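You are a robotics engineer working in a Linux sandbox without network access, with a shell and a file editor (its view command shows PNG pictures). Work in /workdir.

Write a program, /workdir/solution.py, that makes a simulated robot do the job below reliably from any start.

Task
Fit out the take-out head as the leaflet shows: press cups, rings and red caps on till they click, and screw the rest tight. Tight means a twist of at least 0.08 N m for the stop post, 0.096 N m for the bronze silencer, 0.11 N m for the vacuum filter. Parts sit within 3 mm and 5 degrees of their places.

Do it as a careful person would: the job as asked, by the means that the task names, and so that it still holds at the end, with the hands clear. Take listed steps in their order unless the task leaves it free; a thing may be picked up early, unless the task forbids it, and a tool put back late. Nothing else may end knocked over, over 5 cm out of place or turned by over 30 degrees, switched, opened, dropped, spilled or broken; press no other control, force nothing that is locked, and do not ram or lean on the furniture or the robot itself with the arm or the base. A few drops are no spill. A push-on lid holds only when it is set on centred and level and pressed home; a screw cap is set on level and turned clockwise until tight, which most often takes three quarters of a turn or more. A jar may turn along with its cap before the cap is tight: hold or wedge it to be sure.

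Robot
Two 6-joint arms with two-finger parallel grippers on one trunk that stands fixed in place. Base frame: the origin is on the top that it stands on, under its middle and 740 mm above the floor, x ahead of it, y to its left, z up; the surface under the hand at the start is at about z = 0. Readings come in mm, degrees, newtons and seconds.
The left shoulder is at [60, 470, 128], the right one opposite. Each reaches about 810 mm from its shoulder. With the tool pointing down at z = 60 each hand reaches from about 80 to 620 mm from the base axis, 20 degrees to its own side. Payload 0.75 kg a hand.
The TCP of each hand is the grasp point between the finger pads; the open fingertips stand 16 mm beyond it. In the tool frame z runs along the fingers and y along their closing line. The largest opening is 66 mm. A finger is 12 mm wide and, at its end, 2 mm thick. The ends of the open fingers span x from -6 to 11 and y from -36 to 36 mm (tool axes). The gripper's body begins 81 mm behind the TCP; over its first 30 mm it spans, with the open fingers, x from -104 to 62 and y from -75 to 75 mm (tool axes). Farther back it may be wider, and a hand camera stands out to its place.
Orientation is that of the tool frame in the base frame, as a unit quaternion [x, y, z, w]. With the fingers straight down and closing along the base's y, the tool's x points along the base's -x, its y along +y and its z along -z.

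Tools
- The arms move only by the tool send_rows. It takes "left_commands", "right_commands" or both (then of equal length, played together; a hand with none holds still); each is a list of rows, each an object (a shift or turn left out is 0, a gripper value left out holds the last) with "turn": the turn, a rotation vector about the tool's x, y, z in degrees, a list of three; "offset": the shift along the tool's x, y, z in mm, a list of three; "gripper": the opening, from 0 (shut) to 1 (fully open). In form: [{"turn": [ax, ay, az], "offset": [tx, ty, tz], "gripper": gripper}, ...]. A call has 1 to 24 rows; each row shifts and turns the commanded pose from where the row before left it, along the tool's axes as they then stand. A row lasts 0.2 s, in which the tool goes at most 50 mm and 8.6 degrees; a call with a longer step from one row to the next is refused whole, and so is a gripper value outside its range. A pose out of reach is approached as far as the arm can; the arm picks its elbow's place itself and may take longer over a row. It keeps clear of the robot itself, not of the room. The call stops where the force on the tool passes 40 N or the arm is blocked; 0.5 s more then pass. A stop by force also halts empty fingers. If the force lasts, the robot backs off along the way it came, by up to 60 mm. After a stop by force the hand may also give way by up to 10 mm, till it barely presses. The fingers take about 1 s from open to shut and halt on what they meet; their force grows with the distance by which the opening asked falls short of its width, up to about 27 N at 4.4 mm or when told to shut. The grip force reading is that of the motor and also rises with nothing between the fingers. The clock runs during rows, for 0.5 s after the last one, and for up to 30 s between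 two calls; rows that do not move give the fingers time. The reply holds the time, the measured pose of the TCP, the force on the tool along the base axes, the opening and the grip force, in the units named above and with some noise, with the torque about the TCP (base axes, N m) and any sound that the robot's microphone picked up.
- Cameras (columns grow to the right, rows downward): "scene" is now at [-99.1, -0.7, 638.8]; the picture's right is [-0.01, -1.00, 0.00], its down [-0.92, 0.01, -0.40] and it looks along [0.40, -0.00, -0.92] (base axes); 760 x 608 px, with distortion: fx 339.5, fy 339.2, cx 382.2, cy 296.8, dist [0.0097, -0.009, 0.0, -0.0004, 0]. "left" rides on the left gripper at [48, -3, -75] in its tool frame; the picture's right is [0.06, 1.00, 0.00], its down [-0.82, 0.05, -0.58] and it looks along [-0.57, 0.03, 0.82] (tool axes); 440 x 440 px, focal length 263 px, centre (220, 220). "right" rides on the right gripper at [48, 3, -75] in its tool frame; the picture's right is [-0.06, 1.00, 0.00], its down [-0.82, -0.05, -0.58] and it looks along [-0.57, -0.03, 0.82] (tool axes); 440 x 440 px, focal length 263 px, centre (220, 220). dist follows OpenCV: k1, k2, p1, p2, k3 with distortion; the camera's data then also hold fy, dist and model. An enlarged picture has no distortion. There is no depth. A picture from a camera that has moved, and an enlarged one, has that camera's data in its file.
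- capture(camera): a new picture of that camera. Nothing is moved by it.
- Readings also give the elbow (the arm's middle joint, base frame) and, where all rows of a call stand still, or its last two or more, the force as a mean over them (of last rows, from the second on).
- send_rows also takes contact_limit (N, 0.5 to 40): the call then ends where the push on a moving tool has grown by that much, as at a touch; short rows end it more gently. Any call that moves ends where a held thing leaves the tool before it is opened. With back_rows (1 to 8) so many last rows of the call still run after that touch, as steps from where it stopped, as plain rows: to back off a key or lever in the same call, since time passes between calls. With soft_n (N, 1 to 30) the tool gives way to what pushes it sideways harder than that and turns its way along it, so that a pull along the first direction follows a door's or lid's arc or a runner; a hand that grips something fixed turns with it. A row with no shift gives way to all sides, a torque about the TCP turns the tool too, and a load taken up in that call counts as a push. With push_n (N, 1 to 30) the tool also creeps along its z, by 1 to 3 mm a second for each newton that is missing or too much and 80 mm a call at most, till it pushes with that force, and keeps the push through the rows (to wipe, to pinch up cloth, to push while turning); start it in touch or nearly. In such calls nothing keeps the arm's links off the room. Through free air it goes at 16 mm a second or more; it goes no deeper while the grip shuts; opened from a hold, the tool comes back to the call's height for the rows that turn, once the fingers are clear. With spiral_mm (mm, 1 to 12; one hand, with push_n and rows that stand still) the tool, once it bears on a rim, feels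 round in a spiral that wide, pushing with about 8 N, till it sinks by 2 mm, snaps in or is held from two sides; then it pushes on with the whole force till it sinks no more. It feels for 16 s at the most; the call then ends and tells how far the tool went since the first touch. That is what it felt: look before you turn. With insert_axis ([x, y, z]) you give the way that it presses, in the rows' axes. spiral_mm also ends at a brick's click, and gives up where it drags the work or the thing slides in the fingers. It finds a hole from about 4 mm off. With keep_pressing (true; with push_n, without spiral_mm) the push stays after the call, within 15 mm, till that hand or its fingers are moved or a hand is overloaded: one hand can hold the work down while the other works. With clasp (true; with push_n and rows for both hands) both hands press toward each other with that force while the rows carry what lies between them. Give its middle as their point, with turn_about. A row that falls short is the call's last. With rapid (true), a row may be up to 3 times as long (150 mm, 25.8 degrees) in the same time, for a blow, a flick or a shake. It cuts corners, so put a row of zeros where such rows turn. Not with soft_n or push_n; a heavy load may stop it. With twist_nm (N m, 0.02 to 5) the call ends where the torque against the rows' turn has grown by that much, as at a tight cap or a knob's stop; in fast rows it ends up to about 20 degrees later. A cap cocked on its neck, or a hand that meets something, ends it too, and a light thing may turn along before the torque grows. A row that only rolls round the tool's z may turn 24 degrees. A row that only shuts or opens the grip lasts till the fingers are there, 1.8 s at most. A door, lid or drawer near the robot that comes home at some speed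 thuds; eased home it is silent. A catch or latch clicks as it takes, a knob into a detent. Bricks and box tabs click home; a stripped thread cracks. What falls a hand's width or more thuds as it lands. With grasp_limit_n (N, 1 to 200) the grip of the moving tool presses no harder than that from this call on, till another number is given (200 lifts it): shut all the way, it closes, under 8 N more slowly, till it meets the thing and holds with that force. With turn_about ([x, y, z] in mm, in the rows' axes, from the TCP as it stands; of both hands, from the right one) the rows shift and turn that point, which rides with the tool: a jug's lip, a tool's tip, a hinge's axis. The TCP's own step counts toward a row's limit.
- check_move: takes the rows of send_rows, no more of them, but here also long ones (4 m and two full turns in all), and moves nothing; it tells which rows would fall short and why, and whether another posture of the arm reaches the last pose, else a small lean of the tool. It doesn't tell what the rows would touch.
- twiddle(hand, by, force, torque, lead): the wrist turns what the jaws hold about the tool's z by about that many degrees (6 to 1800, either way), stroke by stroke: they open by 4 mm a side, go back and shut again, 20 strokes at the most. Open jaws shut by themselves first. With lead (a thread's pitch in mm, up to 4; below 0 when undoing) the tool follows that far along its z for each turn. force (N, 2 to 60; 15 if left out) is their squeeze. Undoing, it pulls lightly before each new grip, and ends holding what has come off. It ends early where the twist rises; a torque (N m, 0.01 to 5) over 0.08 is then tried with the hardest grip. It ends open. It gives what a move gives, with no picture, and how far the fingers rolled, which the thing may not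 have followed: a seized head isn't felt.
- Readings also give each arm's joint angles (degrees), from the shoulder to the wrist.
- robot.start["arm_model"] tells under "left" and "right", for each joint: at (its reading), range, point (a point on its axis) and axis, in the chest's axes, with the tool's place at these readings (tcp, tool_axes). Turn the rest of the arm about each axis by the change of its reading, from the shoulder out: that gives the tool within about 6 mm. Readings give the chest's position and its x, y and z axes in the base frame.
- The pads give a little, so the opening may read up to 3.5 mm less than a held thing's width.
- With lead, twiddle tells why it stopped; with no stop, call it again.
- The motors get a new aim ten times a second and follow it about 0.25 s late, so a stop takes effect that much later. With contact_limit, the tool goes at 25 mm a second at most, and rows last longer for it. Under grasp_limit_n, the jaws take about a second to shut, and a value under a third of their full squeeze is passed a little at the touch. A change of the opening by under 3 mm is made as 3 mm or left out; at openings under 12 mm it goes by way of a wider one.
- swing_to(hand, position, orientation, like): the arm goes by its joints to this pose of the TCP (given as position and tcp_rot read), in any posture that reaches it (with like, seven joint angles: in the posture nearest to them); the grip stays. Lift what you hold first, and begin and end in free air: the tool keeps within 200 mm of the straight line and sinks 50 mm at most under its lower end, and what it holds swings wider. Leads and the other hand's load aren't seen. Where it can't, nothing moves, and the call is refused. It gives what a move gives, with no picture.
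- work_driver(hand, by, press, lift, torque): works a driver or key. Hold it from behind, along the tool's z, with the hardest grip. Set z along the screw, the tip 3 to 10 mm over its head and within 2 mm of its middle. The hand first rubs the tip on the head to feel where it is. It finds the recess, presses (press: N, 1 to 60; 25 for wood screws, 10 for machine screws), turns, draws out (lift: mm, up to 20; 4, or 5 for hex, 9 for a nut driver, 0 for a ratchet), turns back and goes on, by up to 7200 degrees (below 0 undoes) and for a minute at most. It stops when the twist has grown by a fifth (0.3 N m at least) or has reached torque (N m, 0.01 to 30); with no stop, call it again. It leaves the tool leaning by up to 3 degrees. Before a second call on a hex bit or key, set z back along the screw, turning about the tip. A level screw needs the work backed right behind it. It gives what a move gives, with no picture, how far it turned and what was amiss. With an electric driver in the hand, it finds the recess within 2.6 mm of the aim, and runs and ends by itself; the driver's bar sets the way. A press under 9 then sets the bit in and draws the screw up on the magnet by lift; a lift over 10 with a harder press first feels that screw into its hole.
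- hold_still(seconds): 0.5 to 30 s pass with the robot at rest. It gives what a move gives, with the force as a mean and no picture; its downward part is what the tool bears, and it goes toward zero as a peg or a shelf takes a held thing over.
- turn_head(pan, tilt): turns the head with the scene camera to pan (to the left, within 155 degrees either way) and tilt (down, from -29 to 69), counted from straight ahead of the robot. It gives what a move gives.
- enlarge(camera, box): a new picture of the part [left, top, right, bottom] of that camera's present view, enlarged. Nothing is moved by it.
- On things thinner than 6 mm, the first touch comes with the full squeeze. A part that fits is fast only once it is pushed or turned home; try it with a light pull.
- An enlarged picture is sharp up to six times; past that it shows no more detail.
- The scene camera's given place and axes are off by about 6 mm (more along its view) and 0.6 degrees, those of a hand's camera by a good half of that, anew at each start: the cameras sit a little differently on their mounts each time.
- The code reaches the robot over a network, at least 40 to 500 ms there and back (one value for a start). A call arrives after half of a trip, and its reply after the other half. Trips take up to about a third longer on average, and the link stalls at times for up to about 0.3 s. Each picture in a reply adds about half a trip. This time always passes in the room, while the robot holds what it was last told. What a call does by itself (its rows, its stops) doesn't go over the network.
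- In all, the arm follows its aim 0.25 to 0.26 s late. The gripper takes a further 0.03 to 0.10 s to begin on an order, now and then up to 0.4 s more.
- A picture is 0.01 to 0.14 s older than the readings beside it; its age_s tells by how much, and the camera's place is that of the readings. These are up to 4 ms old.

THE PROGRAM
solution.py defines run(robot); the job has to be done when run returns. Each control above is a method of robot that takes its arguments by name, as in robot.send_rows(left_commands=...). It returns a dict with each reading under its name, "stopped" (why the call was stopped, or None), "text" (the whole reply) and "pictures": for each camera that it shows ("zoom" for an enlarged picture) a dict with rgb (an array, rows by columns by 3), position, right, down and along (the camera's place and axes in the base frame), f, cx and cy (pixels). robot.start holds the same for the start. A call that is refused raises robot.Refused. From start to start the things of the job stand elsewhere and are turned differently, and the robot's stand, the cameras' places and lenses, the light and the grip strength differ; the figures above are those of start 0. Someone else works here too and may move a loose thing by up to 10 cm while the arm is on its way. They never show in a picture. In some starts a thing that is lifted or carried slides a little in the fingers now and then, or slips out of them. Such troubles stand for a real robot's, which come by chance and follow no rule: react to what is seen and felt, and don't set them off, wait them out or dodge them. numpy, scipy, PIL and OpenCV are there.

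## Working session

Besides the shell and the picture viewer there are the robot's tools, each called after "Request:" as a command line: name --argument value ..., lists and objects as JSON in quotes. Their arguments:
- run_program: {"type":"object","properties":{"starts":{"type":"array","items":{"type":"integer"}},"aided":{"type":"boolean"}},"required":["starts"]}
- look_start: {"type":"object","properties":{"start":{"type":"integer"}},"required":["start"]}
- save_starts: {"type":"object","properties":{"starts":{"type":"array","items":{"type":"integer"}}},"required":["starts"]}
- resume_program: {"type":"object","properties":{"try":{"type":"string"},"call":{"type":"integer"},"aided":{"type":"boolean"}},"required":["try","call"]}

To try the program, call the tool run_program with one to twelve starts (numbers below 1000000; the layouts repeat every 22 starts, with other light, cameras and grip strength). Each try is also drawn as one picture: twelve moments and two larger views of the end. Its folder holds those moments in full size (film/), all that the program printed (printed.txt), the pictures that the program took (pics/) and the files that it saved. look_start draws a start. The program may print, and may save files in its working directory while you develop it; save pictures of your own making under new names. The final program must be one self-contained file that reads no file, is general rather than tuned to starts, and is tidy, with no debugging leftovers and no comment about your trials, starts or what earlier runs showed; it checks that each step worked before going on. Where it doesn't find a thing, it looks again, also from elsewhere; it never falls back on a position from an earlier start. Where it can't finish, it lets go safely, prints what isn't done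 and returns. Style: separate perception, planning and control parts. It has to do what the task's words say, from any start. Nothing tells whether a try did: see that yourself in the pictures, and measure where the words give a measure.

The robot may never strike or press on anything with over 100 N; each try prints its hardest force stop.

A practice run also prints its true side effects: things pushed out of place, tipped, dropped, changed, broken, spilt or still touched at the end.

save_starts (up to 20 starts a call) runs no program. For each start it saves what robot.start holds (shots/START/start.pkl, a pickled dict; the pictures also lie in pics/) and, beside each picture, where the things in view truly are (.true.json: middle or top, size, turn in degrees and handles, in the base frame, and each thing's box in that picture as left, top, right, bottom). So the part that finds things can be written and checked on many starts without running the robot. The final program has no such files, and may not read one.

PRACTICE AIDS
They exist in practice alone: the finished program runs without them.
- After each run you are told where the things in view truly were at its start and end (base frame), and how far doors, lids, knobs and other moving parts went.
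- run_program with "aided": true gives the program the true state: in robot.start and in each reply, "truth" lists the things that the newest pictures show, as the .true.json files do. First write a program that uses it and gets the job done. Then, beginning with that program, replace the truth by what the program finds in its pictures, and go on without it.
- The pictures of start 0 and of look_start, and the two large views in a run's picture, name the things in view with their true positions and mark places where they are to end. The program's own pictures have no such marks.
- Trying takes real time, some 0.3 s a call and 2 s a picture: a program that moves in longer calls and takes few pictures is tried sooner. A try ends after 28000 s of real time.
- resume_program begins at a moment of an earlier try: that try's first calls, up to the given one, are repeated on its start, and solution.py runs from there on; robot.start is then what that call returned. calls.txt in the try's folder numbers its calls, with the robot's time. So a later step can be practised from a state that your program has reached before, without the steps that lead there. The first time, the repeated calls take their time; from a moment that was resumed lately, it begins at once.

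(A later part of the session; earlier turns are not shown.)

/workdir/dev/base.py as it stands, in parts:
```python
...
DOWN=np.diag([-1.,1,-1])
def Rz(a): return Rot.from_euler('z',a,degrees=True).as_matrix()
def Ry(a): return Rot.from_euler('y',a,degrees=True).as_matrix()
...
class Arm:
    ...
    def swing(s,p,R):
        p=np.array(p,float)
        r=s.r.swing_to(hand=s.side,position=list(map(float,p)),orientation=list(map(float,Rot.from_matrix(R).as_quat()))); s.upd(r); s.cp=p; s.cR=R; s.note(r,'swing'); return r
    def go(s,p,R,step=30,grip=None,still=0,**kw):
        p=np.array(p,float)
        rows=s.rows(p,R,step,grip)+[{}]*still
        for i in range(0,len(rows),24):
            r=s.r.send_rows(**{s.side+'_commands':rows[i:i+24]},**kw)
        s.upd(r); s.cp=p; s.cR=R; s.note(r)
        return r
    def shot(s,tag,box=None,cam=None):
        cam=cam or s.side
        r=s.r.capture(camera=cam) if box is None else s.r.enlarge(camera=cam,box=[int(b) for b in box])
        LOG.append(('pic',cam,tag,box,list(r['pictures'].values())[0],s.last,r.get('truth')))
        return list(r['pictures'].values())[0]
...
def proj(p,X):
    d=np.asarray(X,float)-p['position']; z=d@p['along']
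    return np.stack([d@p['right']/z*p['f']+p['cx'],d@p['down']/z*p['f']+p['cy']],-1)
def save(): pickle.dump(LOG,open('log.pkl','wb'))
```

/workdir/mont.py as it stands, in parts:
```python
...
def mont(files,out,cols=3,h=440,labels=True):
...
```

Request:
run_program --starts '[2]' --aided true

```text
start 2: the program ran to its end; ended at 112 s after 152 calls; force stops 0; side effects: none; picture: runs/006_start2/film.png
truly, at the start (base frame, mm): take-out head plate middle [171.0, 8.0, 25.0], turned -78.0 degrees; suction cup middle [202.0, 422.0, 13.0], turned -80.0 degrees; centring ring middle [126.0, -229.0, 18.0], turned -57.0 degrees; suction cup middle [210.0, 319.0, 13.0], turned -64.0 degrees; centring ring middle [51.0, -339.0, 18.0], turned -58.0 degrees; suction cup middle [220.0, 266.0, 13.0], turned -90.0 degrees; centring ring middle [249.0, -194.0, 18.0], turned -116.0 degrees; suction cup middle [300.0, 90.0, 13.0], turned -115.0 degrees; centring ring middle [244.0, -270.0, 18.0], turned -102.0 degrees; blanking cap middle [135.0, 289.0, 10.0], turned -109.0 degrees; stop post middle [70.0, 197.0, 21.0], turned -116.0 degrees; blanking cap middle [230.0, 187.0, 10.0], turned -123.0 degrees; stop post middle [101.0, 246.0, 21.0], turned -97.0 degrees; bronze silencer middle [62.0, -264.0, 19.0], turned -96.0 degrees; vacuum filter middle [75.0, 319.0, 20.0], turned -96.0 degrees; insulating tape middle [580.0, -520.0, 10.0], turned -90.0 degrees
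truly, at the end (base frame, mm): take-out head plate middle [171.0, 8.0, 25.0], turned -78.0 degrees; suction cup middle [202.0, 422.0, 13.0], turned -80.0 degrees; centring ring middle [126.0, -229.0, 18.0], turned -57.0 degrees; suction cup middle [210.0, 319.0, 13.0], turned -64.0 degrees; centring ring middle [51.0, -339.0, 18.0], turned -58.0 degrees; suction cup middle [220.0, 266.0, 13.0], turned -90.0 degrees; centring ring middle [249.0, -194.0, 18.0], turned -116.0 degrees; suction cup middle [300.0, 90.0, 13.0], turned -115.0 degrees; centring ring middle [244.0, -270.0, 18.0], turned -102.0 degrees; blanking cap middle [135.0, 289.0, 10.0], turned -109.0 degrees; stop post middle [70.0, 197.0, 21.0], turned -116.0 degrees; blanking cap middle [230.0, 187.0, 10.0], turned -123.0 degrees; stop post middle [101.0, 246.0, 21.0], turned -97.0 degrees; bronze silencer middle [62.0, -264.0, 19.0], turned -96.0 degrees; vacuum filter middle [75.0, 319.0, 20.0], turned -96.0 degrees; insulating tape middle [580.0, -520.0, 10.0], turned -90.0 degrees
 0.11] F [-3.0, -15.6, -3.7] w 65.9 
go right t 70.3 cmd [180. -70. 130.] err [ -0.3   0.9 -14.8] rot [-2.1   0.74 -0.2 ] F [3.0, 13.9, 0.7] w 65.9 
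go right t 71.8 cmd [180. -70.  90.] err [ 0.1 -0.9 -0.8] rot [-0.39  0.13 -0.09] F [0.4, 3.1, 4.4] w 65.9 
go right t 74.1 cmd [180. -70. 130.] err [ -0.6  -3.8 -19.8] rot [-2.6   0.85 -0.2 ] F [-1.2, -0.4, -6.9] w 65.9 
go right t 76.3 cmd [190.  30. 130.] err [-0.1 -3.2 -6.8] rot [-1.11  0.31  0.08] F [-1.8, -12.1, -1.9] w 65.9 
go right t 77.9 cmd [190.  30.  90.] err [-0.3 -1.3 -2.8] rot [-0.45  0.08 -0.04] F [-0.5, -0.6, 3.6] w 65.9 
go right t 80.2 cmd [190.  30. 130.] err [ -0.8  -3.2 -17.8] rot [-2.01  0.47  0.08] F [-1.5, -9.8, -5.2] w 65.9 
go right t 83.5 cmd [170. -40. 130.] err [  0.4   0.9 -16.8] rot [-2.16  0.43 -0.55] F [3.6, 13.7, -1.8] w 65.9 
go right t 84.8 cmd [170. -40. 120.] err [ -0.3  -1.3 -15.2] rot [-2.23  0.52 -0.07] F [3.3, 13.8, 1.8] w 65.9 
go right t 86.8 cmd [170. -40. 130.] err [ -0.7  -3.5 -21.5] rot [-2.95  0.67 -0.07] F [-0.2, -0.6, -7.8] w 65.9 
go right t 88.6 cmd [170. -60. 130.] err [ -0.9  -0.8 -13.1] rot [-2.04  0.33  0.04] F [2.4, 12.5, 0.4] w 65.9 
go right t 90.1 cmd [170. -60.  90.] err [-0.8 -1.6 -1. ] rot [-0.39 -0.04  0.24] F [-0.3, 2.1, 5.4] w 65.9 
go right t 92.3 cmd [170. -60. 130.] err [ -1.6  -4.6 -18.4] rot [-2.43  0.58  0.18] F [-0.4, -0.2, -7.4] w 65.9 
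go right t 93.6 cmd [ 170. -120.  130.] err [ 0.  -1.4 -9.6] rot [-1.5   0.49  0.08] F [3.3, 9.9, -0.3] w 65.9 
go right t 94.9 cmd [ 170. -120.   70.] err [-1.1  0.3 16.4] rot [-0.45 -0.19  0.3 ] F [1.6, 1.1, 1.4] w 65.9 
go right t 97.5 cmd [ 170. -120.  130.] err [-1.9 -4.4  0.7] rot [-2.03  0.97 -0.28] F [0.9, 0.6, -7.7] w 65.9 
go right t 100.4 cmd [200. -30. 220.] err [-0.2 -1.   9.1] rot [-1.15 -0.11  0.34] F [-4.9, -15.8, -8.2] w 65.9 
go right t 101.7 cmd [200. -30. 220.] err [-0.2 -0.2  9.3] rot [-1.26  0.11  0.23] F [-5.3, -15.3, -8.2] w 65.9 
go right t 103.8 cmd [200. -30. 220.] err [-0.1  0.1  9.5] rot [-1.15  0.    0.23] F [-2.8, -13.5, -7.1] w 65.9 
go right t 105.5 cmd [170. -60. 130.] err [ 2.3 -0.5  1.1] rot [-2.42  0.39  0.23] F [4.8, 14.7, 1.1] w 65.9 
go right t 106.7 cmd [170. -60. 130.] err [ 2.1 -0.8  0.8] rot [-2.42  0.39 -0.02] F [2.4, 7.5, -1.2] w 65.9 
go right t 110.0 cmd [ 200. -200.  200.] err [0.  4.9 8.2] rot [-1.49  0.46 -0.11] F [4.6, 10.3, 3.7] w 65.9 
go right t 112.2 cmd [ 300. -400.  250.] err [-1.8  1.7 11.8] rot [-0.69  0.57  0.11] F [-5.9, -1.6, -7.3] w 65.9
```

```bash
cd /workdir; cut -c1-160 runs/006_start2/printed.txt | head -42; python3 -c "
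import pickle,cv2,mont
L=pickle.load(open('runs/006_start2/log.pkl','rb'))
P=[e for e in L if e[0]=='pic' and e[3] is None and e[1]=='left']
mont.mont([e[4]['rgb'][...,::-1].copy() for e in P],'v/a.png',3,440)
print([e[5]['text'] for e in P][6])
"
```

```text
swing left t 2.0 cmd [230. 200. 200.] err [0.3 1.1 1.3] rot [-0.23  0.   -0.11] F [0.2, -1.0, 5.1] w 65.9 
go left t 2.8 cmd [230. 200. 200.] err [-0.1  0.7  0.2] rot [-0.23  0.   -0.11] F [0.8, 0.3, 4.8] w 65.9 
go left t 4.7 cmd [200.  60. 140.] err [-1.2  6.  -5.1] rot [ 1.03  0.46 -0.11] F [-3.7, 12.3, -2.2] w 65.9 
go left t 6.0 cmd [200.  60. 140.] err [-0.9  4.5 -5.6] rot [ 0.92  0.46 -0.11] F [-2.5, 12.6, -2.3] w 65.9 
go left t 8.1 cmd [200.  60. 140.] err [-0.9  4.1 -5.4] rot [ 0.92  0.46 -0.11] F [-2.4, 10.2, -0.8] w 65.9 
go left t 9.6 cmd [200. -30. 130.] err [ 0.4  3.4 -6.9] rot [ 0.8   0.34 -0.11] F [-6.2, 17.7, -4.6] w 65.9 
go left t 10.8 cmd [200. -30. 130.] err [ 0.7  2.5 -6.4] rot [ 0.69  0.34 -0.11] F [-5.3, 18.7, -5.0] w 65.9 
go left t 13.0 cmd [200. -30. 130.] err [ 0.6  2.2 -6.3] rot [ 0.69  0.34 -0.11] F [-4.2, 16.3, -2.9] w 65.9 
go left t 14.5 cmd [180.  70. 130.] err [  0.  -2. -16.] rot [2.4  0.54 0.34] F [4.5, -15.2, 0.0] w 65.9 
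go left t 16.0 cmd [180.  70.  90.] err [-0.7  0.5 -1.6] rot [0.5 0.1 0.2] F [0.5, -3.7, 4.8] w 65.9 
go left t 18.3 cmd [180.  70. 130.] err [ -0.6   3.5 -21.3] rot [2.82 0.79 0.2 ] F [-0.1, 1.0, -7.7] w 65.9 
go left t 20.4 cmd [190. -30. 130.] err [-0.2  3.9 -7.1] rot [ 1.    0.29 -0.08] F [-4.9, 18.9, -2.7] w 65.9 
go left t 21.9 cmd [190. -30.  90.] err [ 0.   1.1 -2.5] rot [0.43 0.19 0.04] F [0.4, -3.6, 4.9] w 65.9 
go left t 24.1 cmd [190. -30. 130.] err [ -0.3   2.6 -15.9] rot [1.79 0.43 0.04] F [-2.5, 11.8, -4.7] w 65.9 
go left t 27.4 cmd [170.  40. 130.] err [  0.2   0.4 -18.2] rot [2.38 0.7  0.71] F [4.3, -16.7, 0.0] w 65.9 
go left t 28.7 cmd [170.  40. 120.] err [ -0.3   1.1 -15.1] rot [1.98 0.58 0.3 ] F [3.0, -14.6, 0.6] w 65.9 
go left t 30.9 cmd [170.  40. 130.] err [ -0.8   3.5 -22.2] rot [2.94 0.83 0.07] F [-1.1, 0.5, -7.2] w 65.9 
go left t 32.4 cmd [170.  60. 130.] err [ -1.    0.1 -14.8] rot [2.42 0.66 0.13] F [3.6, -12.8, -0.3] w 65.9 
go left t 33.9 cmd [170.  60.  90.] err [-1.4  0.7 -0.4] rot [0.22 0.07 0.23] F [-0.9, -2.4, 6.5] w 65.9 
go left t 36.1 cmd [170.  60. 130.] err [ -1.6   4.2 -20.1] rot [2.43 0.8  0.01] F [0.4, -0.7, -7.7] w 65.9 
go left t 37.2 cmd [170. 120. 130.] err [-0.9  0.  -9.2] rot [ 2.28  0.69 -0.47] F [2.2, -10.2, -1.1] w 65.9 
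go left t 38.6 cmd [170. 120.  70.] err [-0.6  0.4 16.3] rot [ 0.08 -0.15 -0.51] F [2.8, 0.0, 2.2] w 65.9 
go left t 41.3 cmd [170. 120. 130.] err [-0.3  3.9 -0.5] rot [2.14 0.7  0.23] F [1.1, -1.4, -7.9] w 65.9 
go left t 44.2 cmd [200.  30. 220.] err [-1.4  1.7  8.8] rot [ 0.8  -0.11 -0.57] F [-5.8, 16.2, -8.0] w 65.9 
go left t 45.5 cmd [200.  30. 220.] err [-0.5  1.3  9.6] rot [ 0.69  0.34 -0.23] F [-5.8, 17.1, -7.2] w 65.9 
go left t 47.5 cmd [200.  30. 220.] err [-0.3  1.1  9.8] rot [ 0.69  0.34 -0.23] F [-4.8, 13.2, -5.7] w 65.9 
go left t 49.2 cmd [170.  60. 130.] err [ 0.7  0.5 -0.7] rot [ 2.34  0.61 -0.38] F [4.7, -15.5, -0.1] w 65.9 
go left t 50.5 cmd [170.  60. 130.] err [ 0.4  1.  -1.2] rot [ 2.23  0.57 -0.23] F [4.4, -15.2, 1.8] w 65.9 
go left t 53.6 cmd [200. 200. 200.] err [ 0.8 -3.2  6.4] rot [1.26 0.57 0.23] F [4.6, -11.3, 3.0] w 65.9 
go left t 55.8 cmd [300. 400. 250.] err [-0.3 -1.9  7.9] rot [0.46 1.26 0.  ] F [-3.5, 0.3, -7.3] w 65.9 
swing right t 57.8 cmd [ 230. -200.  200.] err [ 2.2  1.2 -8.5] rot [-1.38  0.92  0.11] F [6.8, 9.7, 3.9] w 65.9 
go right t 58.7 cmd [ 230. -200.  200.] err [ 1.8  1.3 -8.6] rot [-1.49  0.92  0.11] F [6.7, 10.1, 3.6] w 65.9 
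go right t 60.6 cmd [200. -60. 140.] err [-0.1 -5.9 -6.5] rot [-1.15  0.34  0.11] F [-3.5, -12.1, -1.8] w 65.9 
go right t 61.9 cmd [200. -60. 140.] err [-0.2 -4.7 -6.6] rot [-1.15  0.34  0.11] F [-4.8, -10.4, -2.0] w 65.9 
go right t 64.0 cmd [200. -60. 140.] err [-0.2 -4.2 -6.4] rot [-1.03  0.34  0.11] F [-3.1, -8.9, -1.6] w 65.9 
go right t 65.5 cmd [200.  30. 130.] err [ 0.9 -4.6 -6.7] rot [-0.92  0.23  0.11] F [-4.0, -16.9, -4.2] w 65.9 
go right t 66.8 cmd [200.  30. 130.] err [ 0.5 -3.5 -6.9] rot [-0.92  0.23  0.11] F [-5.2, -19.0, -4.1] w 65.9 
go right t 68.9 cmd [200.  30. 130.] err [ 0.4 -3.1 -6.7] rot [-0.8   0.23  0.11] F [-3.0, -15.6, -3.7] w 65.9 
go right t 70.3 cmd [180. -70. 130.] err [ -0.3   0.9 -14.8] rot [-2.1   0.74 -0.2 ] F [3.0, 13.9, 0.7] w 65.9 
go right t 71.8 cmd [180. -70.  90.] err [ 0.1 -0.9 -0.8] rot [-0.39  0.13 -0.09] F [0.4, 3.1, 4.4] w 65.9 
go right t 74.1 cmd [180. -70. 130.] err [ -0.6  -3.8 -19.8] rot [-2.6   0.85 -0.2 ] F [-1.2, -0.4, -6.9] w 65.9 
go right t 76.3 cmd [190.  30. 130.] err [-0.1 -3.2 -6.8] rot [-1.11  0.31  0.08] F [-1.8, -12.1, -1.9] w 65.9 
t: 38.6
left_position: [169.4, 120.4, 86.3]
left_tcp_rot: [0.566, 0.73, -0.233, 0.303]
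left_force: [2.8, 0.0, 2.2]
left_ft_torque: [0.08, 0.23, -0.19]
left_grip_width: 65.9
left_grip_force: 0.0
left_joint angles: [71.0, -9.8, 0.0, 143.1, 57.4, 3.5, -60.7]
left_elbow: [61.9, 463.1, 434.0]
left hand out of reach, approached as far as the arm can: row 2 (row 2: the arm can't take that pose from this posture; short by 15.0 mm and 0.0 degrees)
right_position: [395.7, -470.6, 204.5]
right_tcp_rot: [-0.002, 1.0, -0.001, -0.005]
right_force: [0.8, -0.5, -1.1]
right_ft_torque: [-0.03, -0.06, 0.0]
right_grip_width: 65.9
right_grip_force: 0.0
right_joint angles: [0.0, -3.9, 0.0, 99.1, -0.1, 85.4, -0.2]
right_elbow: [99.1, -469.9, 430.9]
left joints allow a turn about the tool's z of: [120.0, -260.0]
chest position: [-0.0, 0.1, 128.3]
chest axes: [[1.0, 0.0, 0.0], [0.0, 1.0, 0.0], [0.0, 0.0, 1.0]]
head pan, tilt: [0.9, 68.8]
```

View /workdir/v/a.png

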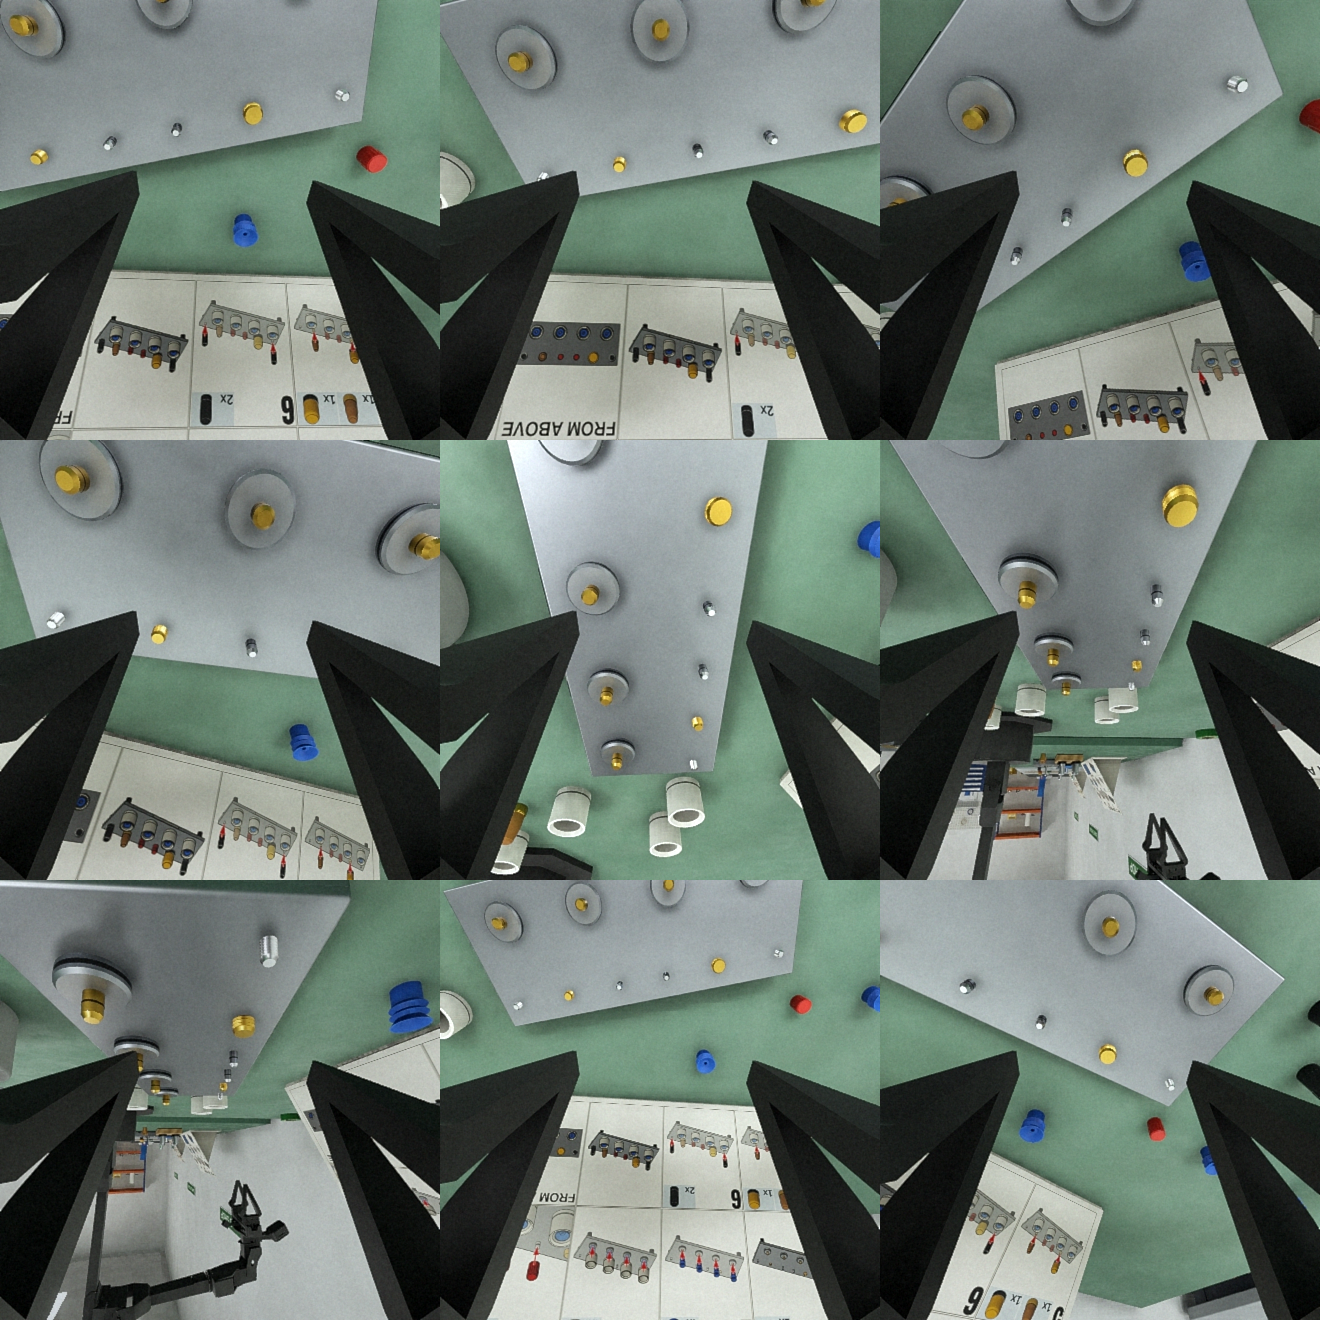

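```bash
cd /workdir; cat > dev/kin.py <<'EOF'
import numpy as np
from scipy.spatial.transform import Rotation as Rot
class Kin:
    def __init__(s,m,chest):
        k=[0,1,3,4,5,6]
        s.at=np.array(m['at'])[k]; s.pt=np.array(m['point'])[k]+chest; s.ax=np.array(m['axis'])[k]; s.ax/=np.linalg.norm(s.ax,axis=1)[:,None]
        s.tcp=np.array(m['tcp'])+chest; s.R=Rot.from_matrix(np.array(m['tool_axes']).T).as_matrix(); s.range=np.array(m['range'])[k]
    def fk(s,q,jac=False):
        R=np.eye(3); t=np.zeros(3); A=[];P=[]
        for i in range(6):
            A.append(R@s.ax[i]); P.append(R@s.pt[i]+t)
            Ri=Rot.from_rotvec(s.ax[i]*(q[i]-s.at[i]),degrees=True).as_matrix()
            t=t+R@(s.pt[i]-Ri@s.pt[i]); R=R@Ri
        p=R@s.tcp+t; Rt=R@s.R
        if not jac: return p,Rt
        A=np.array(A);P=np.array(P)
        return p,Rt,np.vstack([np.cross(A,p-P).T,A.T]),P
    def ik(s,p,R,q):
        q=np.array(q,float)
        for i in range(20):
            a,b,J,_=s.fk(q,True)
            e=np.r_[p-a,Rot.from_matrix(R@b.T).as_rotvec()]
            d=np.degrees(np.linalg.solve(J,e)); q+=d
            if abs(d).max()<1e-4: break
        return q
def joints(r,side): return np.array(r[side+'_joint angles'])[[0,1,3,4,5,6]]
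EOF
cat > dev/a1.py <<'EOF'
import sys,pickle; sys.path.insert(0,'dev')
from kin import *
np.set_printoptions(precision=2, suppress=True, linewidth=200,formatter={'float':lambda x:'%6.2f'%x})
st=pickle.load(open('shots/2/start.pkl','rb'))
L=pickle.load(open('runs/006_start2/log.pkl','rb'))
for side in ('left','right'):
  K=Kin(st['arm_model'][side],np.array(st['chest position']))
  for e in [e for e in L if e[0]!='pic' and e[1]==side][:21]:
    r=e[4]; q=joints(r,side); p,R,J,_=K.fk(q,True)
    pr=np.array(r[side+'_position']); Rr=Rot.from_quat(r[side+'_tcp_rot']).as_matrix()
    qr=K.ik(pr,Rr,q); qc=K.ik(e[2],e[3],q)
    J[:3]/=1000
    tau=J.T@np.r_[r[side+'_force'],r[side+'_ft_torque']]
    print('fk',p-pr,'q',q[:3],'q-qc',qr-qc,'tau',tau)
EOF
python3 dev/a1.py
```

```text
fk [ -0.21  -0.28   0.17] q [ 57.60  -7.50 103.70] q-qc [ -0.23  -0.30   0.07   0.12   0.04  -0.36] tau [  0.16  -1.30  -1.48   0.14   0.07  -0.04]
fk [ -0.34  -0.08   0.23] q [ 57.70  -7.50 103.90] q-qc [ -0.13  -0.25   0.23   0.12  -0.17  -0.26] tau [ -0.25  -1.25  -1.21  -0.10   0.23  -0.02]
fk [ -0.29  -0.18   0.53] q [ 71.00  15.70  87.00] q-qc [ -0.15  -0.20   1.29   0.10   0.03  -0.29] tau [ -0.16   1.17   4.37  -0.13   2.88  -0.05]
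fk [ -0.17   0.09   0.54] q [ 71.00  15.90  86.80] q-qc [ -0.14   0.04   1.04   0.14  -0.07  -0.29] tau [ -0.73   1.18   4.32  -0.31   2.81  -0.01]
fk [ -0.02   0.04   0.10] q [ 71.00  16.00  86.70] q-qc [ -0.13   0.10   0.91   0.14   0.00  -0.27] tau [ -0.41   0.53   3.26  -0.21   2.34  -0.03]
fk [ -0.20   0.06   0.89] q [ 74.20  34.60  58.80] q-qc [ -0.19   0.05   1.24   0.11  -0.42  -0.31] tau [  0.64   2.22   5.20   0.21   3.49  -0.04]
fk [ -0.29   0.18   0.67] q [ 74.20  34.80  58.40] q-qc [ -0.20   0.19   0.91   0.14  -0.34  -0.33] tau [  0.01   2.40   5.43   0.03   3.61   0.00]
fk [ -0.09   0.13   0.19] q [ 74.20  34.90  58.30] q-qc [ -0.18   0.25   0.77   0.14  -0.27  -0.31] tau [ -0.15   1.32   4.24  -0.11   3.09  -0.05]
fk [  0.18   0.11   0.11] q [ 73.40  16.20  90.50] q-qc [  0.15   2.75  -0.82  -0.16   0.52   0.54] tau [ -0.00   0.01  -4.30  -0.02  -2.93   0.02]
fk [ -0.24   0.17   0.83] q [ 73.40  16.00  95.80] q-qc [  0.09   0.30  -0.13  -0.05   0.33   0.31] tau [  0.22  -1.87  -2.20   0.08  -0.45   0.02]
fk [ -0.47   0.15  -0.02] q [ 73.30  15.80  92.20] q-qc [ -0.03   2.37   0.82  -0.06  -0.27   0.19] tau [ -0.06   2.98   2.18  -0.14  -0.11  -0.01]
fk [  0.03   0.07   0.63] q [ 75.30  33.90  60.10] q-qc [ -0.10   0.05   1.27   0.03  -0.29  -0.18] tau [  0.01   1.48   5.11   0.03   3.89  -0.03]
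fk [ -0.40   0.22   0.39] q [ 75.40  35.20  64.70] q-qc [ -0.06   0.23   0.09   0.08   0.15  -0.04] tau [  0.27  -2.35  -2.02   0.05  -0.39   0.00]
fk [ -0.39  -0.20   0.36] q [ 75.40  35.20  59.60] q-qc [ -0.03   1.22   0.94  -0.03  -0.33   0.01] tau [ -0.23   2.34   3.83  -0.20   2.13  -0.05]
fk [ -0.28  -0.21   0.22] q [ 75.60  20.80  83.90] q-qc [ -0.08   2.43  -0.12   0.10   0.17   0.61] tau [ -0.04  -0.10  -4.57   0.06  -3.26   0.03]
fk [ -0.09   0.30   0.02] q [ 75.60  20.80  85.30] q-qc [ -0.03   1.91   0.06   0.08   0.09   0.25] tau [  0.29  -0.34  -4.10   0.18  -2.69   0.02]
fk [ -0.22   0.34   0.05] q [ 75.60  20.70  84.90] q-qc [ -0.04   2.40   0.73   0.07  -0.08   0.00] tau [  0.38   2.90   1.93   0.21  -0.21   0.03]
fk [ -0.38   0.17   0.28] q [ 73.70   0.90 115.80] q-qc [  0.23   2.16  -0.38  -0.47   0.69   0.71] tau [ -0.05   0.10  -3.89   0.03  -2.18  -0.04]
fk [ -0.11   0.23   0.24] q [ 73.70   2.50 120.20] q-qc [  0.27  -0.07   0.08  -0.56   0.17   0.94] tau [  0.72  -2.51  -2.65   0.15  -0.63  -0.07]
fk [ -0.29   0.31   0.43] q [ 73.50   0.70 117.10] q-qc [  0.02   1.95   1.01   0.14  -0.40  -0.08] tau [ -0.11   2.97   2.25  -0.02   0.30   0.04]
fk [ -0.28   0.21   0.04] q [ 71.00 -14.70 138.30] q-qc [ -0.02   1.58  -0.65  -0.20   1.49  -0.15] tau [  0.38   0.49  -2.65   0.09  -1.14  -0.02]
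fk [ -0.04   0.03   0.33] q [ 57.60  -5.60 103.50] q-qc [ -0.24   1.68  -0.17   0.03   0.14  -0.36] tau [ -0.15  -0.24  -3.72  -0.16  -2.07  -0.02]
fk [ -0.40  -0.22   0.49] q [ 57.70  -5.70 103.60] q-qc [ -0.13   1.72  -0.20  -0.02   0.22  -0.24] tau [ -0.05  -0.14  -3.73  -0.10  -2.15  -0.03]
fk [  0.11   0.09   0.38] q [ 70.90  15.90  87.00] q-qc [ -0.22  -0.00   1.28  -0.05  -0.09  -0.32] tau [ -0.22   1.00   4.17  -0.20   2.80  -0.06]
fk [ -0.19   0.03  -0.01] q [ 71.00  16.10  86.80] q-qc [ -0.15   0.21   0.99  -0.05  -0.00  -0.26] tau [  0.52   1.06   3.88   0.18   2.53  -0.03]
fk [ -0.04  -0.03   0.29] q [ 71.00  16.10  86.70] q-qc [ -0.15   0.22   0.94  -0.01  -0.07  -0.26] tau [  0.04   0.82   3.16  -0.06   2.06  -0.03]
fk [  0.23  -0.12   0.00] q [ 74.10  34.50  59.10] q-qc [ -0.22  -0.14   1.53  -0.03  -0.44  -0.34] tau [ -0.36   2.04   4.82  -0.20   3.24  -0.04]
fk [  0.08   0.14   0.48] q [ 74.20  34.70  58.70] q-qc [ -0.15   0.10   1.15  -0.03  -0.30  -0.26] tau [ -0.09   1.96   5.25  -0.08   3.67   0.00]
fk [  0.29   0.10   0.79] q [ 74.20  34.70  58.60] q-qc [ -0.14   0.09   1.12   0.00  -0.38  -0.25] tau [ -0.68   1.80   4.36  -0.31   2.97  -0.02]
fk [  0.31   0.08   0.30] q [ 73.30  15.80  90.80] q-qc [  0.02   2.33  -0.44   0.12   0.33   0.19] tau [  0.51  -0.22  -3.99   0.18  -2.57  -0.04]
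fk [  0.14   0.07   0.68] q [ 73.20  15.90  95.80] q-qc [ -0.06   0.16  -0.08   0.02   0.33   0.03] tau [  0.20  -1.70  -1.93   0.06  -0.36   0.01]
fk [ -0.14  -0.25   0.10] q [ 73.20  15.50  92.30] q-qc [ -0.10   2.11   0.91   0.07  -0.28   0.08] tau [  0.44   2.62   1.87   0.15  -0.16  -0.01]
fk [ -0.44   0.10   0.36] q [ 75.40  34.30  59.40] q-qc [ -0.09   0.32   0.75   0.02   0.08  -0.16] tau [ -0.64   1.22   3.41  -0.22   2.61  -0.03]
fk [  0.24   0.07   0.64] q [ 75.40  35.20  64.70] q-qc [  0.01   0.17   0.24  -0.04   0.04   0.05] tau [  0.19  -1.63  -0.69   0.12   0.34  -0.02]
fk [  0.25   0.09   0.67] q [ 75.40  35.20  59.90] q-qc [  0.02   1.29   1.20  -0.05  -0.42  -0.06] tau [ -0.51   2.57   3.50  -0.10   1.68  -0.01]
fk [ -0.37   0.58   0.24] q [ 75.70  20.80  83.60] q-qc [  0.03   2.42  -0.39  -0.11   0.17   0.60] tau [ -0.09   0.33  -3.63   0.03  -3.10   0.04]
fk [ -0.43  -0.17   0.08] q [ 75.70  20.80  85.30] q-qc [  0.02   2.03  -0.10  -0.05   0.36   0.10] tau [  0.04  -0.86  -4.24   0.03  -2.54   0.05]
fk [ -0.52   0.09   0.57] q [ 75.70  20.60  84.80] q-qc [  0.01   2.35   0.67  -0.09   0.00   0.10] tau [ -0.01   3.18   2.09  -0.01  -0.22   0.03]
fk [ -0.39   0.27   0.47] q [ 73.70   0.50 116.00] q-qc [  0.24   1.72  -0.05  -0.61   0.34   0.56] tau [  0.43  -0.04  -3.81   0.16  -1.99  -0.04]
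fk [  0.07   0.06   0.16] q [ 73.50   2.50 120.30] q-qc [  0.06  -0.06   0.16  -0.16   0.27  -0.07] tau [  0.41  -2.03  -2.21   0.06  -0.51  -0.07]
fk [ -0.25  -0.02  -0.08] q [ 73.50   0.50 117.10] q-qc [  0.06   1.71   0.95  -0.09  -0.17  -0.10] tau [  0.12   2.91   2.54   0.00   0.53   0.02]
fk [  0.34   0.12   0.51] q [ 70.80 -15.00 138.90] q-qc [ -0.15   1.27   0.17   0.45   0.17  -0.62] tau [  0.03   0.30  -2.88  -0.03  -1.18  -0.09]
```

```bash
cd /workdir; python3 -c "
import pickle,cv2,mont
L=pickle.load(open('runs/006_start2/log.pkl','rb'))
P=[e for e in L if e[0]=='pic' and e[2] in('left6','right6') and e[3] is not None and e[3][1]==0]
mont.mont([e[4]['rgb'][::-1,::-1,::-1].copy() for e in P],'v/a.png',2,700)
"; sed -n 50,62p runs/006_start2/calls.txt
```

```text
50 34.8 s enlarge
51 35.0 s enlarge
52 36.1 s send_rows
53 37.2 s send_rows
54 38.6 s send_rows
55 38.7 s capture
56 39.0 s enlarge
57 39.2 s enlarge
58 39.5 s enlarge
59 39.7 s enlarge
60 41.3 s send_rows
61 44.2 s send_rows
62 45.5 s send_rows
```

View /workdir/v/a.png

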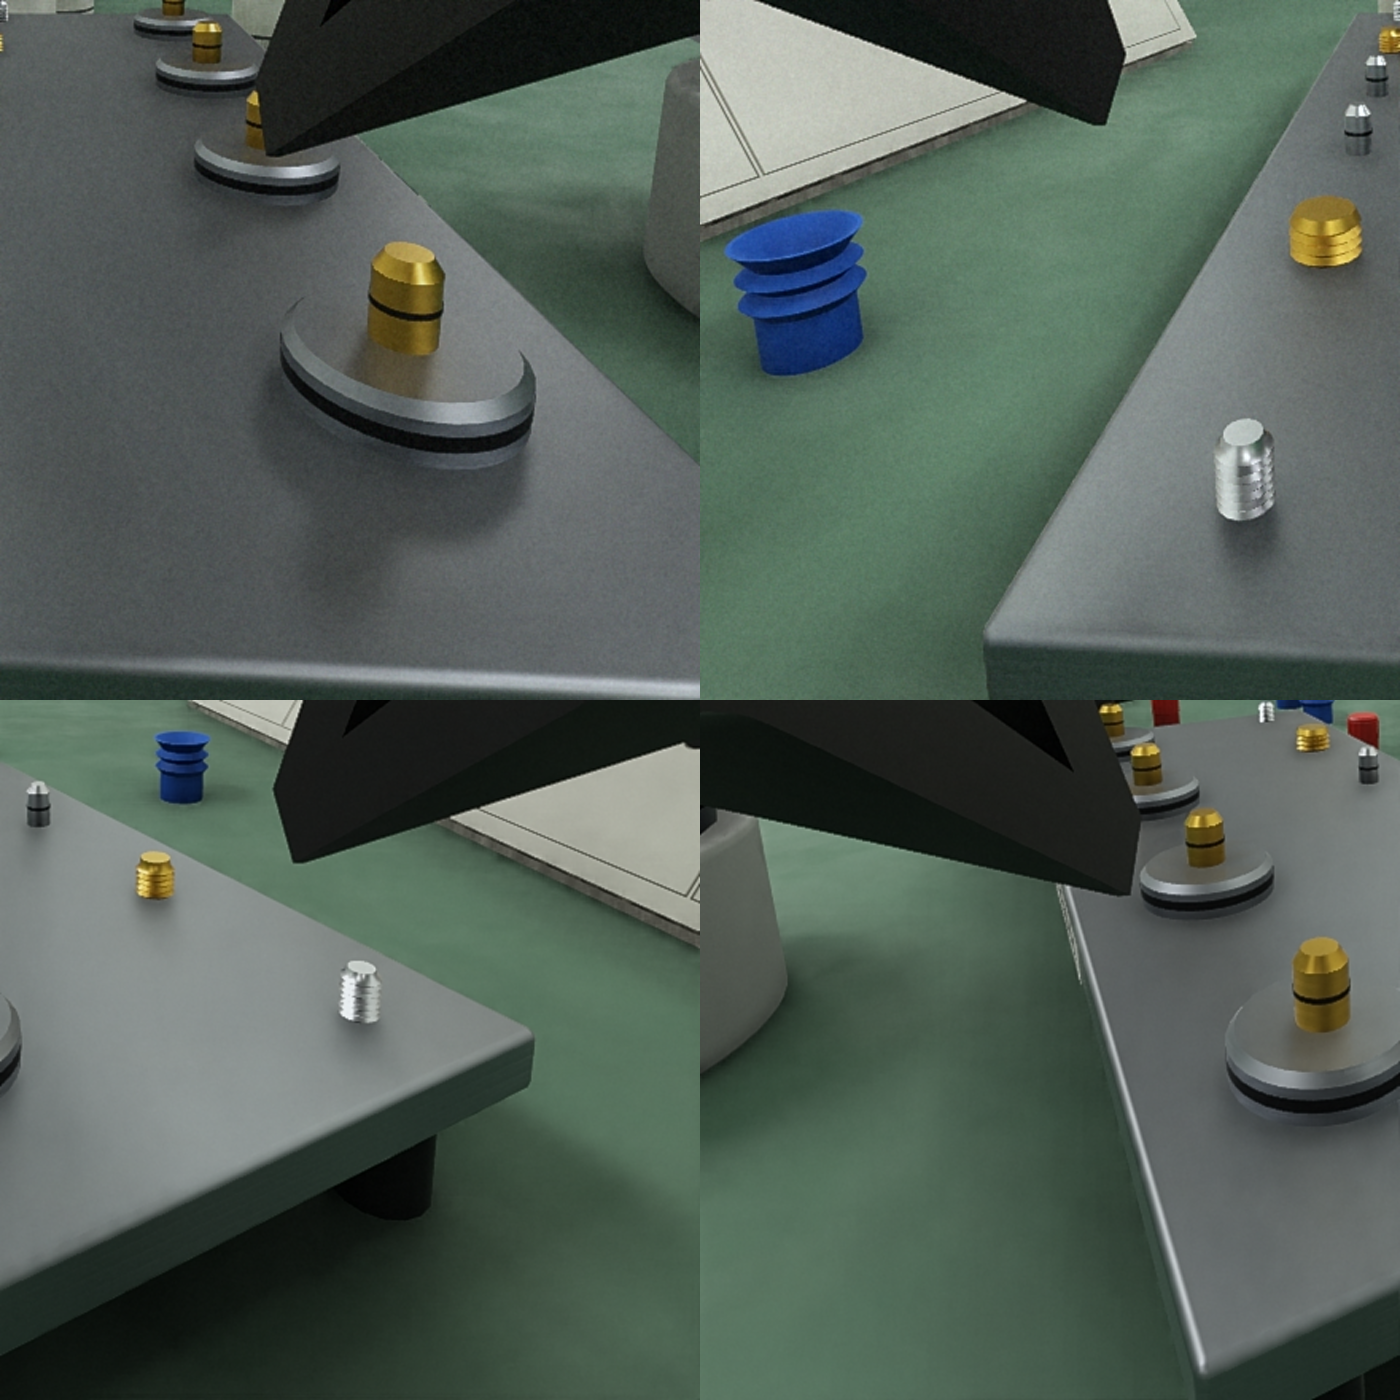

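```bash
cd /workdir; cat > dev/a2.py <<'EOF'
import json,numpy as np,cv2
np.set_printoptions(precision=1, suppress=True, linewidth=200)
c=json.load(open('runs/004_start2/pics/006_zoom.json'))
K=np.array([[c['f'],0,c['cx']],[0,c['f'],c['cy']],[0,0,1]])
px=np.array([[23,244.5],[663.5,134],[731,367],[55,488]],float)+.5
X=np.array([[56,140,0],[56,-140,0],[-56,-140,0],[-56,140,0]],float)
ok,rv,tv=cv2.solvePnP(X,px,K,None,flags=cv2.SOLVEPNP_IPPE)
R=cv2.Rodrigues(rv)[0]; C=(-R.T@tv).ravel(); print(C, cv2.projectPoints(X,rv,tv,K,None)[0].reshape(-1,2)-px)
def bp(u,v,z):
    d=R.T@np.linalg.solve(K,[u+.5,v+.5,1]); return C+d*(z-C[2])/d[2]
for n,(u,v,z) in dict(b1=(137,405,7),b2=(302,375,7),b3=(467,346,7),b4=(628,317,7),p1=(132,393,20),p2=(301,362,20),p3=(468,332,20),p4=(633,303,20),s1=(61,270,10),f=(190,247,8),c1=(303,225,10),c2=(407,207,10),sil=(523,189,8),s2=(643,168,10)).items(): print(n,bp(u,v,z))
EOF
python3 dev/a2.py
```

```text
[-286.7   50.   613.6] [[ 0.9 -0.6]
 [-0.8  0.6]
 [ 0.8 -0.7]
 [-0.9  0.7]]
b1 [-29.5 101.9   7. ]
b2 [-29.2  34.2   7. ]
b3 [-29.3 -34.2   7. ]
b4 [ -29.2 -101.9    7. ]
p1 [-29.5 102.1  20. ]
p2 [-29.1  34.   20. ]
p3 [-28.9 -34.1  20. ]
p4 [ -29.  -102.2   20. ]
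s1 [ 35.3 124.7  10. ]
f [36.7 70.4  8. ]
c1 [36.8 22.2 10. ]
c2 [ 36.9 -22.3  10. ]
sil [ 37.  -72.6   8. ]
s2 [  36.1 -124.5   10. ]
```

```bash
cd /workdir; cat > dev/e3.py <<'EOF'
def side_view(A,P,h,yaw,tilt,dist,el,tag):
    Rm=Rz(yaw)@Ry(-tilt)@DOWN
    c=np.array([P[0],P[1],h/2])-Rz(yaw)@np.array([dist*np.cos(np.radians(el)),0,-dist*np.sin(np.radians(el))])
    p=c-Rm@[48,0,-75]
    A.go([A.cp[0],A.cp[1],170],A.cR); A.go([p[0],p[1],170],Rm); r=A.go(p,Rm,still=2)
    if 'out of reach' in r['text']: print('OUT',r['text'].split('out of reach')[1][:150]); A.cp=A.p.copy(); A.cR=A.R.copy()
    pic=A.shot(tag); uv=proj(pic,[P[0],P[1],h/2]); w=110
    uv=np.clip(uv,w,440-w)
    A.shot(tag,[uv[0]-w,uv[1]-w,uv[0]+w,uv[1]+w])
def run(robot):
  try:
    L=Arm(robot,'left'); R=Arm(robot,'right')
    for b in ([150,230,270,340],[220,225,340,335],[470,225,560,320],[490,280,600,370]): L.shot('scene',b,'scene')
    L.swing([250,300,200],DOWN)
    for tag,P,h,yaw in (('cup',(300,90),25,-45),('cap',(230,187),20,-50),('post',(70,197),42,-120),('filter',(75,319),40,170)):
        if yaw==170: yaw=-170; L.go([200,300,170],Rz(-120)@DOWN)
        try: side_view(L,P,h,yaw,30,125,35,tag)
        except robot.Refused as e: print(e)
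    R.swing([250,-300,200],DOWN)
    for tag,P,h,yaw in (('ring',(249,-194),36,50),('sil',(62,-264),38,150)):
        side_view(R,P,h,yaw,30,125,35,tag)
  finally: save()
EOF
cat dev/base.py dev/e3.py > solution.py
```

```text
(no output)
```

Request:
run_program --starts '[2]'

```text
start 2: the program ran to its end; ended at 43 s after 37 calls; force stops 0; side effects: none; picture: runs/007_start2/film.png
truly, at the start (base frame, mm): take-out head plate middle [171.0, 8.0, 25.0], turned -78.0 degrees; suction cup middle [202.0, 422.0, 13.0], turned -80.0 degrees; centring ring middle [126.0, -229.0, 18.0], turned -57.0 degrees; suction cup middle [210.0, 319.0, 13.0], turned -64.0 degrees; centring ring middle [51.0, -339.0, 18.0], turned -58.0 degrees; suction cup middle [220.0, 266.0, 13.0], turned -90.0 degrees; centring ring middle [249.0, -194.0, 18.0], turned -116.0 degrees; suction cup middle [300.0, 90.0, 13.0], turned -115.0 degrees; centring ring middle [244.0, -270.0, 18.0], turned -102.0 degrees; blanking cap middle [135.0, 289.0, 10.0], turned -109.0 degrees; stop post middle [70.0, 197.0, 21.0], turned -116.0 degrees; blanking cap middle [230.0, 187.0, 10.0], turned -123.0 degrees; stop post middle [101.0, 246.0, 21.0], turned -97.0 degrees; bronze silencer middle [62.0, -264.0, 19.0], turned -96.0 degrees; vacuum filter middle [75.0, 319.0, 20.0], turned -96.0 degrees; insulating tape middle [580.0, -520.0, 10.0], turned -90.0 degrees
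truly, at the end (base frame, mm): take-out head plate middle [171.0, 8.0, 25.0], turned -78.0 degrees; centring ring middle [126.0, -229.0, 18.0], turned -57.0 degrees; suction cup middle [210.0, 319.0, 13.0], turned -64.0 degrees; centring ring middle [51.0, -339.0, 18.0], turned -58.0 degrees; suction cup middle [220.0, 266.0, 13.0], turned -90.0 degrees; centring ring middle [249.0, -194.0, 18.0], turned -116.0 degrees; suction cup middle [300.0, 90.0, 13.0], turned -115.0 degrees; centring ring middle [244.0, -270.0, 18.0], turned -102.0 degrees; blanking cap middle [135.0, 289.0, 10.0], turned -109.0 degrees; stop post middle [70.0, 197.0, 21.0], turned -116.0 degrees; blanking cap middle [230.0, 187.0, 10.0], turned -123.0 degrees; stop post middle [101.0, 246.0, 21.0], turned -97.0 degrees; bronze silencer middle [62.0, -264.0, 19.0], turned -96.0 degrees; vacuum filter middle [75.0, 319.0, 20.0], turned -96.0 degrees
 [8.2, -7.2, 3.6] w 65.9 
go left t 3.5 cmd [250. 300. 170.] err [-0.1  0.  -1.4] rot [ 0.23  0.46 -0.11] F [4.5, -2.9, 3.7] w 65.9 
go left t 5.6 cmd [283.51 106.49 170.  ] err [-2.81  5.91 -6.4 ] rot [1.13 0.89 0.54] F [-4.5, 10.5, -1.8] w 65.9 
go left t 7.7 cmd [283.51 106.49  43.25] err [-1.21  0.01 -0.95] rot [ 0.34  0.13 -0.08] F [1.7, -1.5, 5.1] w 65.9 
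go left t 9.8 cmd [283.51 106.49 170.  ] err [ -1.41   2.71 -20.8 ] rot [2.38 1.21 0.17] F [1.2, 0.0, -6.8] w 65.9 
go left t 11.3 cmd [215.01 204.87 170.  ] err [ 2.19 -3.27 -6.9 ] rot [0.97 0.68 0.18] F [4.0, -10.1, 0.5] w 65.9 
go left t 13.4 cmd [215.01 204.87  40.75] err [0.09 0.03 1.35] rot [ 0.03 -0.08 -0.08] F [-1.3, -1.3, 5.6] w 65.9 
go left t 15.7 cmd [215.01 204.87 170.  ] err [ -0.91   2.63 -12.4 ] rot [1.72 0.85 0.11] F [1.5, -2.1, -8.2] w 65.9 
go left t 18.2 cmd [ 81.66 217.2  170.  ] err [ 1.84  1.4  -3.5 ] rot [ 0.51 -0.05  0.55] F [-1.3, 2.8, -2.1] w 65.9 
go left t 20.1 cmd [ 81.66 217.2   51.75] err [-0.06  0.7   0.95] rot [-0.05  0.06 -0.24] F [0.1, -1.0, 6.4] w 65.9 
go left t 22.6 cmd [200. 300. 170.] err [-2.1  1.5 -7.2] rot [ 0.88  0.77 -0.25] F [-1.2, 0.6, -6.8] w 65.9 
go left t 23.5 cmd [200. 300. 170.] err [-1.3  2.4 -6. ] rot [ 0.84  0.62 -0.1 ] F [-2.7, 0.7, -7.1] w 65.9 
go left t 25.8 cmd [ 97.97 323.05 170.  ] err [ 2.83 -0.65 -1.6 ] rot [ 0.87 -0.01  0.34] F [6.8, -5.1, 1.9] w 65.9 
go left t 27.2 cmd [ 97.97 323.05  50.75] err [-0.07  0.65 31.45] rot [ 0.28 -0.31 -0.21] F [-0.4, 0.9, 6.2] w 65.9 
OUT , approached as far as the arm can: row 4 (row 4: the arm would meet the robot's body; short by 30.0 mm and 0.0 degrees)
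right_position: [395.9, -470.
swing right t 29.4 cmd [ 250. -300.  200.] err [ 2.   0.  -5.4] rot [-1.03  0.92  0.  ] F [7.2, 6.1, 4.6] w 65.9 
go right t 30.3 cmd [ 250. -300.  170.] err [-0.2 -0.9 -1.1] rot [-0.46  0.34  0.11] F [3.1, 2.6, 4.3] w 65.9 
go right t 32.8 cmd [ 234.01 -211.87  170.  ] err [ 0.69 -0.43 -6.6 ] rot [-1.35  0.65 -0.19] F [4.5, 8.9, 4.4] w 65.9 
go right t 35.0 cmd [ 234.01 -211.87   48.75] err [ 0.79 -0.33 -0.05] rot [-0.08  0.02  0.1 ] F [1.1, 0.7, 5.3] w 65.9 
go right t 37.2 cmd [ 234.01 -211.87  170.  ] err [ -1.01  -3.13 -12.2 ] rot [-1.52  0.94 -0.06] F [1.0, 1.3, -6.8] w 65.9 
go right t 40.5 cmd [  82.2  -275.66  170.  ] err [ 0.2  -3.04 -3.6 ] rot [-0.18  0.34 -0.55] F [-3.9, -4.9, -5.4] w 65.9 
go right t 42.5 cmd [  82.2  -275.66   49.75] err [0.3  0.56 0.75] rot [ 0.17 -0.04  0.18] F [1.1, -0.9, 5.6] w 65.9
```

```bash
cd /workdir; python3 -c "
import pickle,cv2,mont
L=pickle.load(open('runs/007_start2/log.pkl','rb'))
P=[e for e in L if e[0]=='pic' and e[1]!='scene' and e[3] is not None]
mont.mont([e[4]['rgb'][::-1,::-1,::-1].copy() for e in P],'v/a.png',3,600)
"
```

```text
(no output)
```

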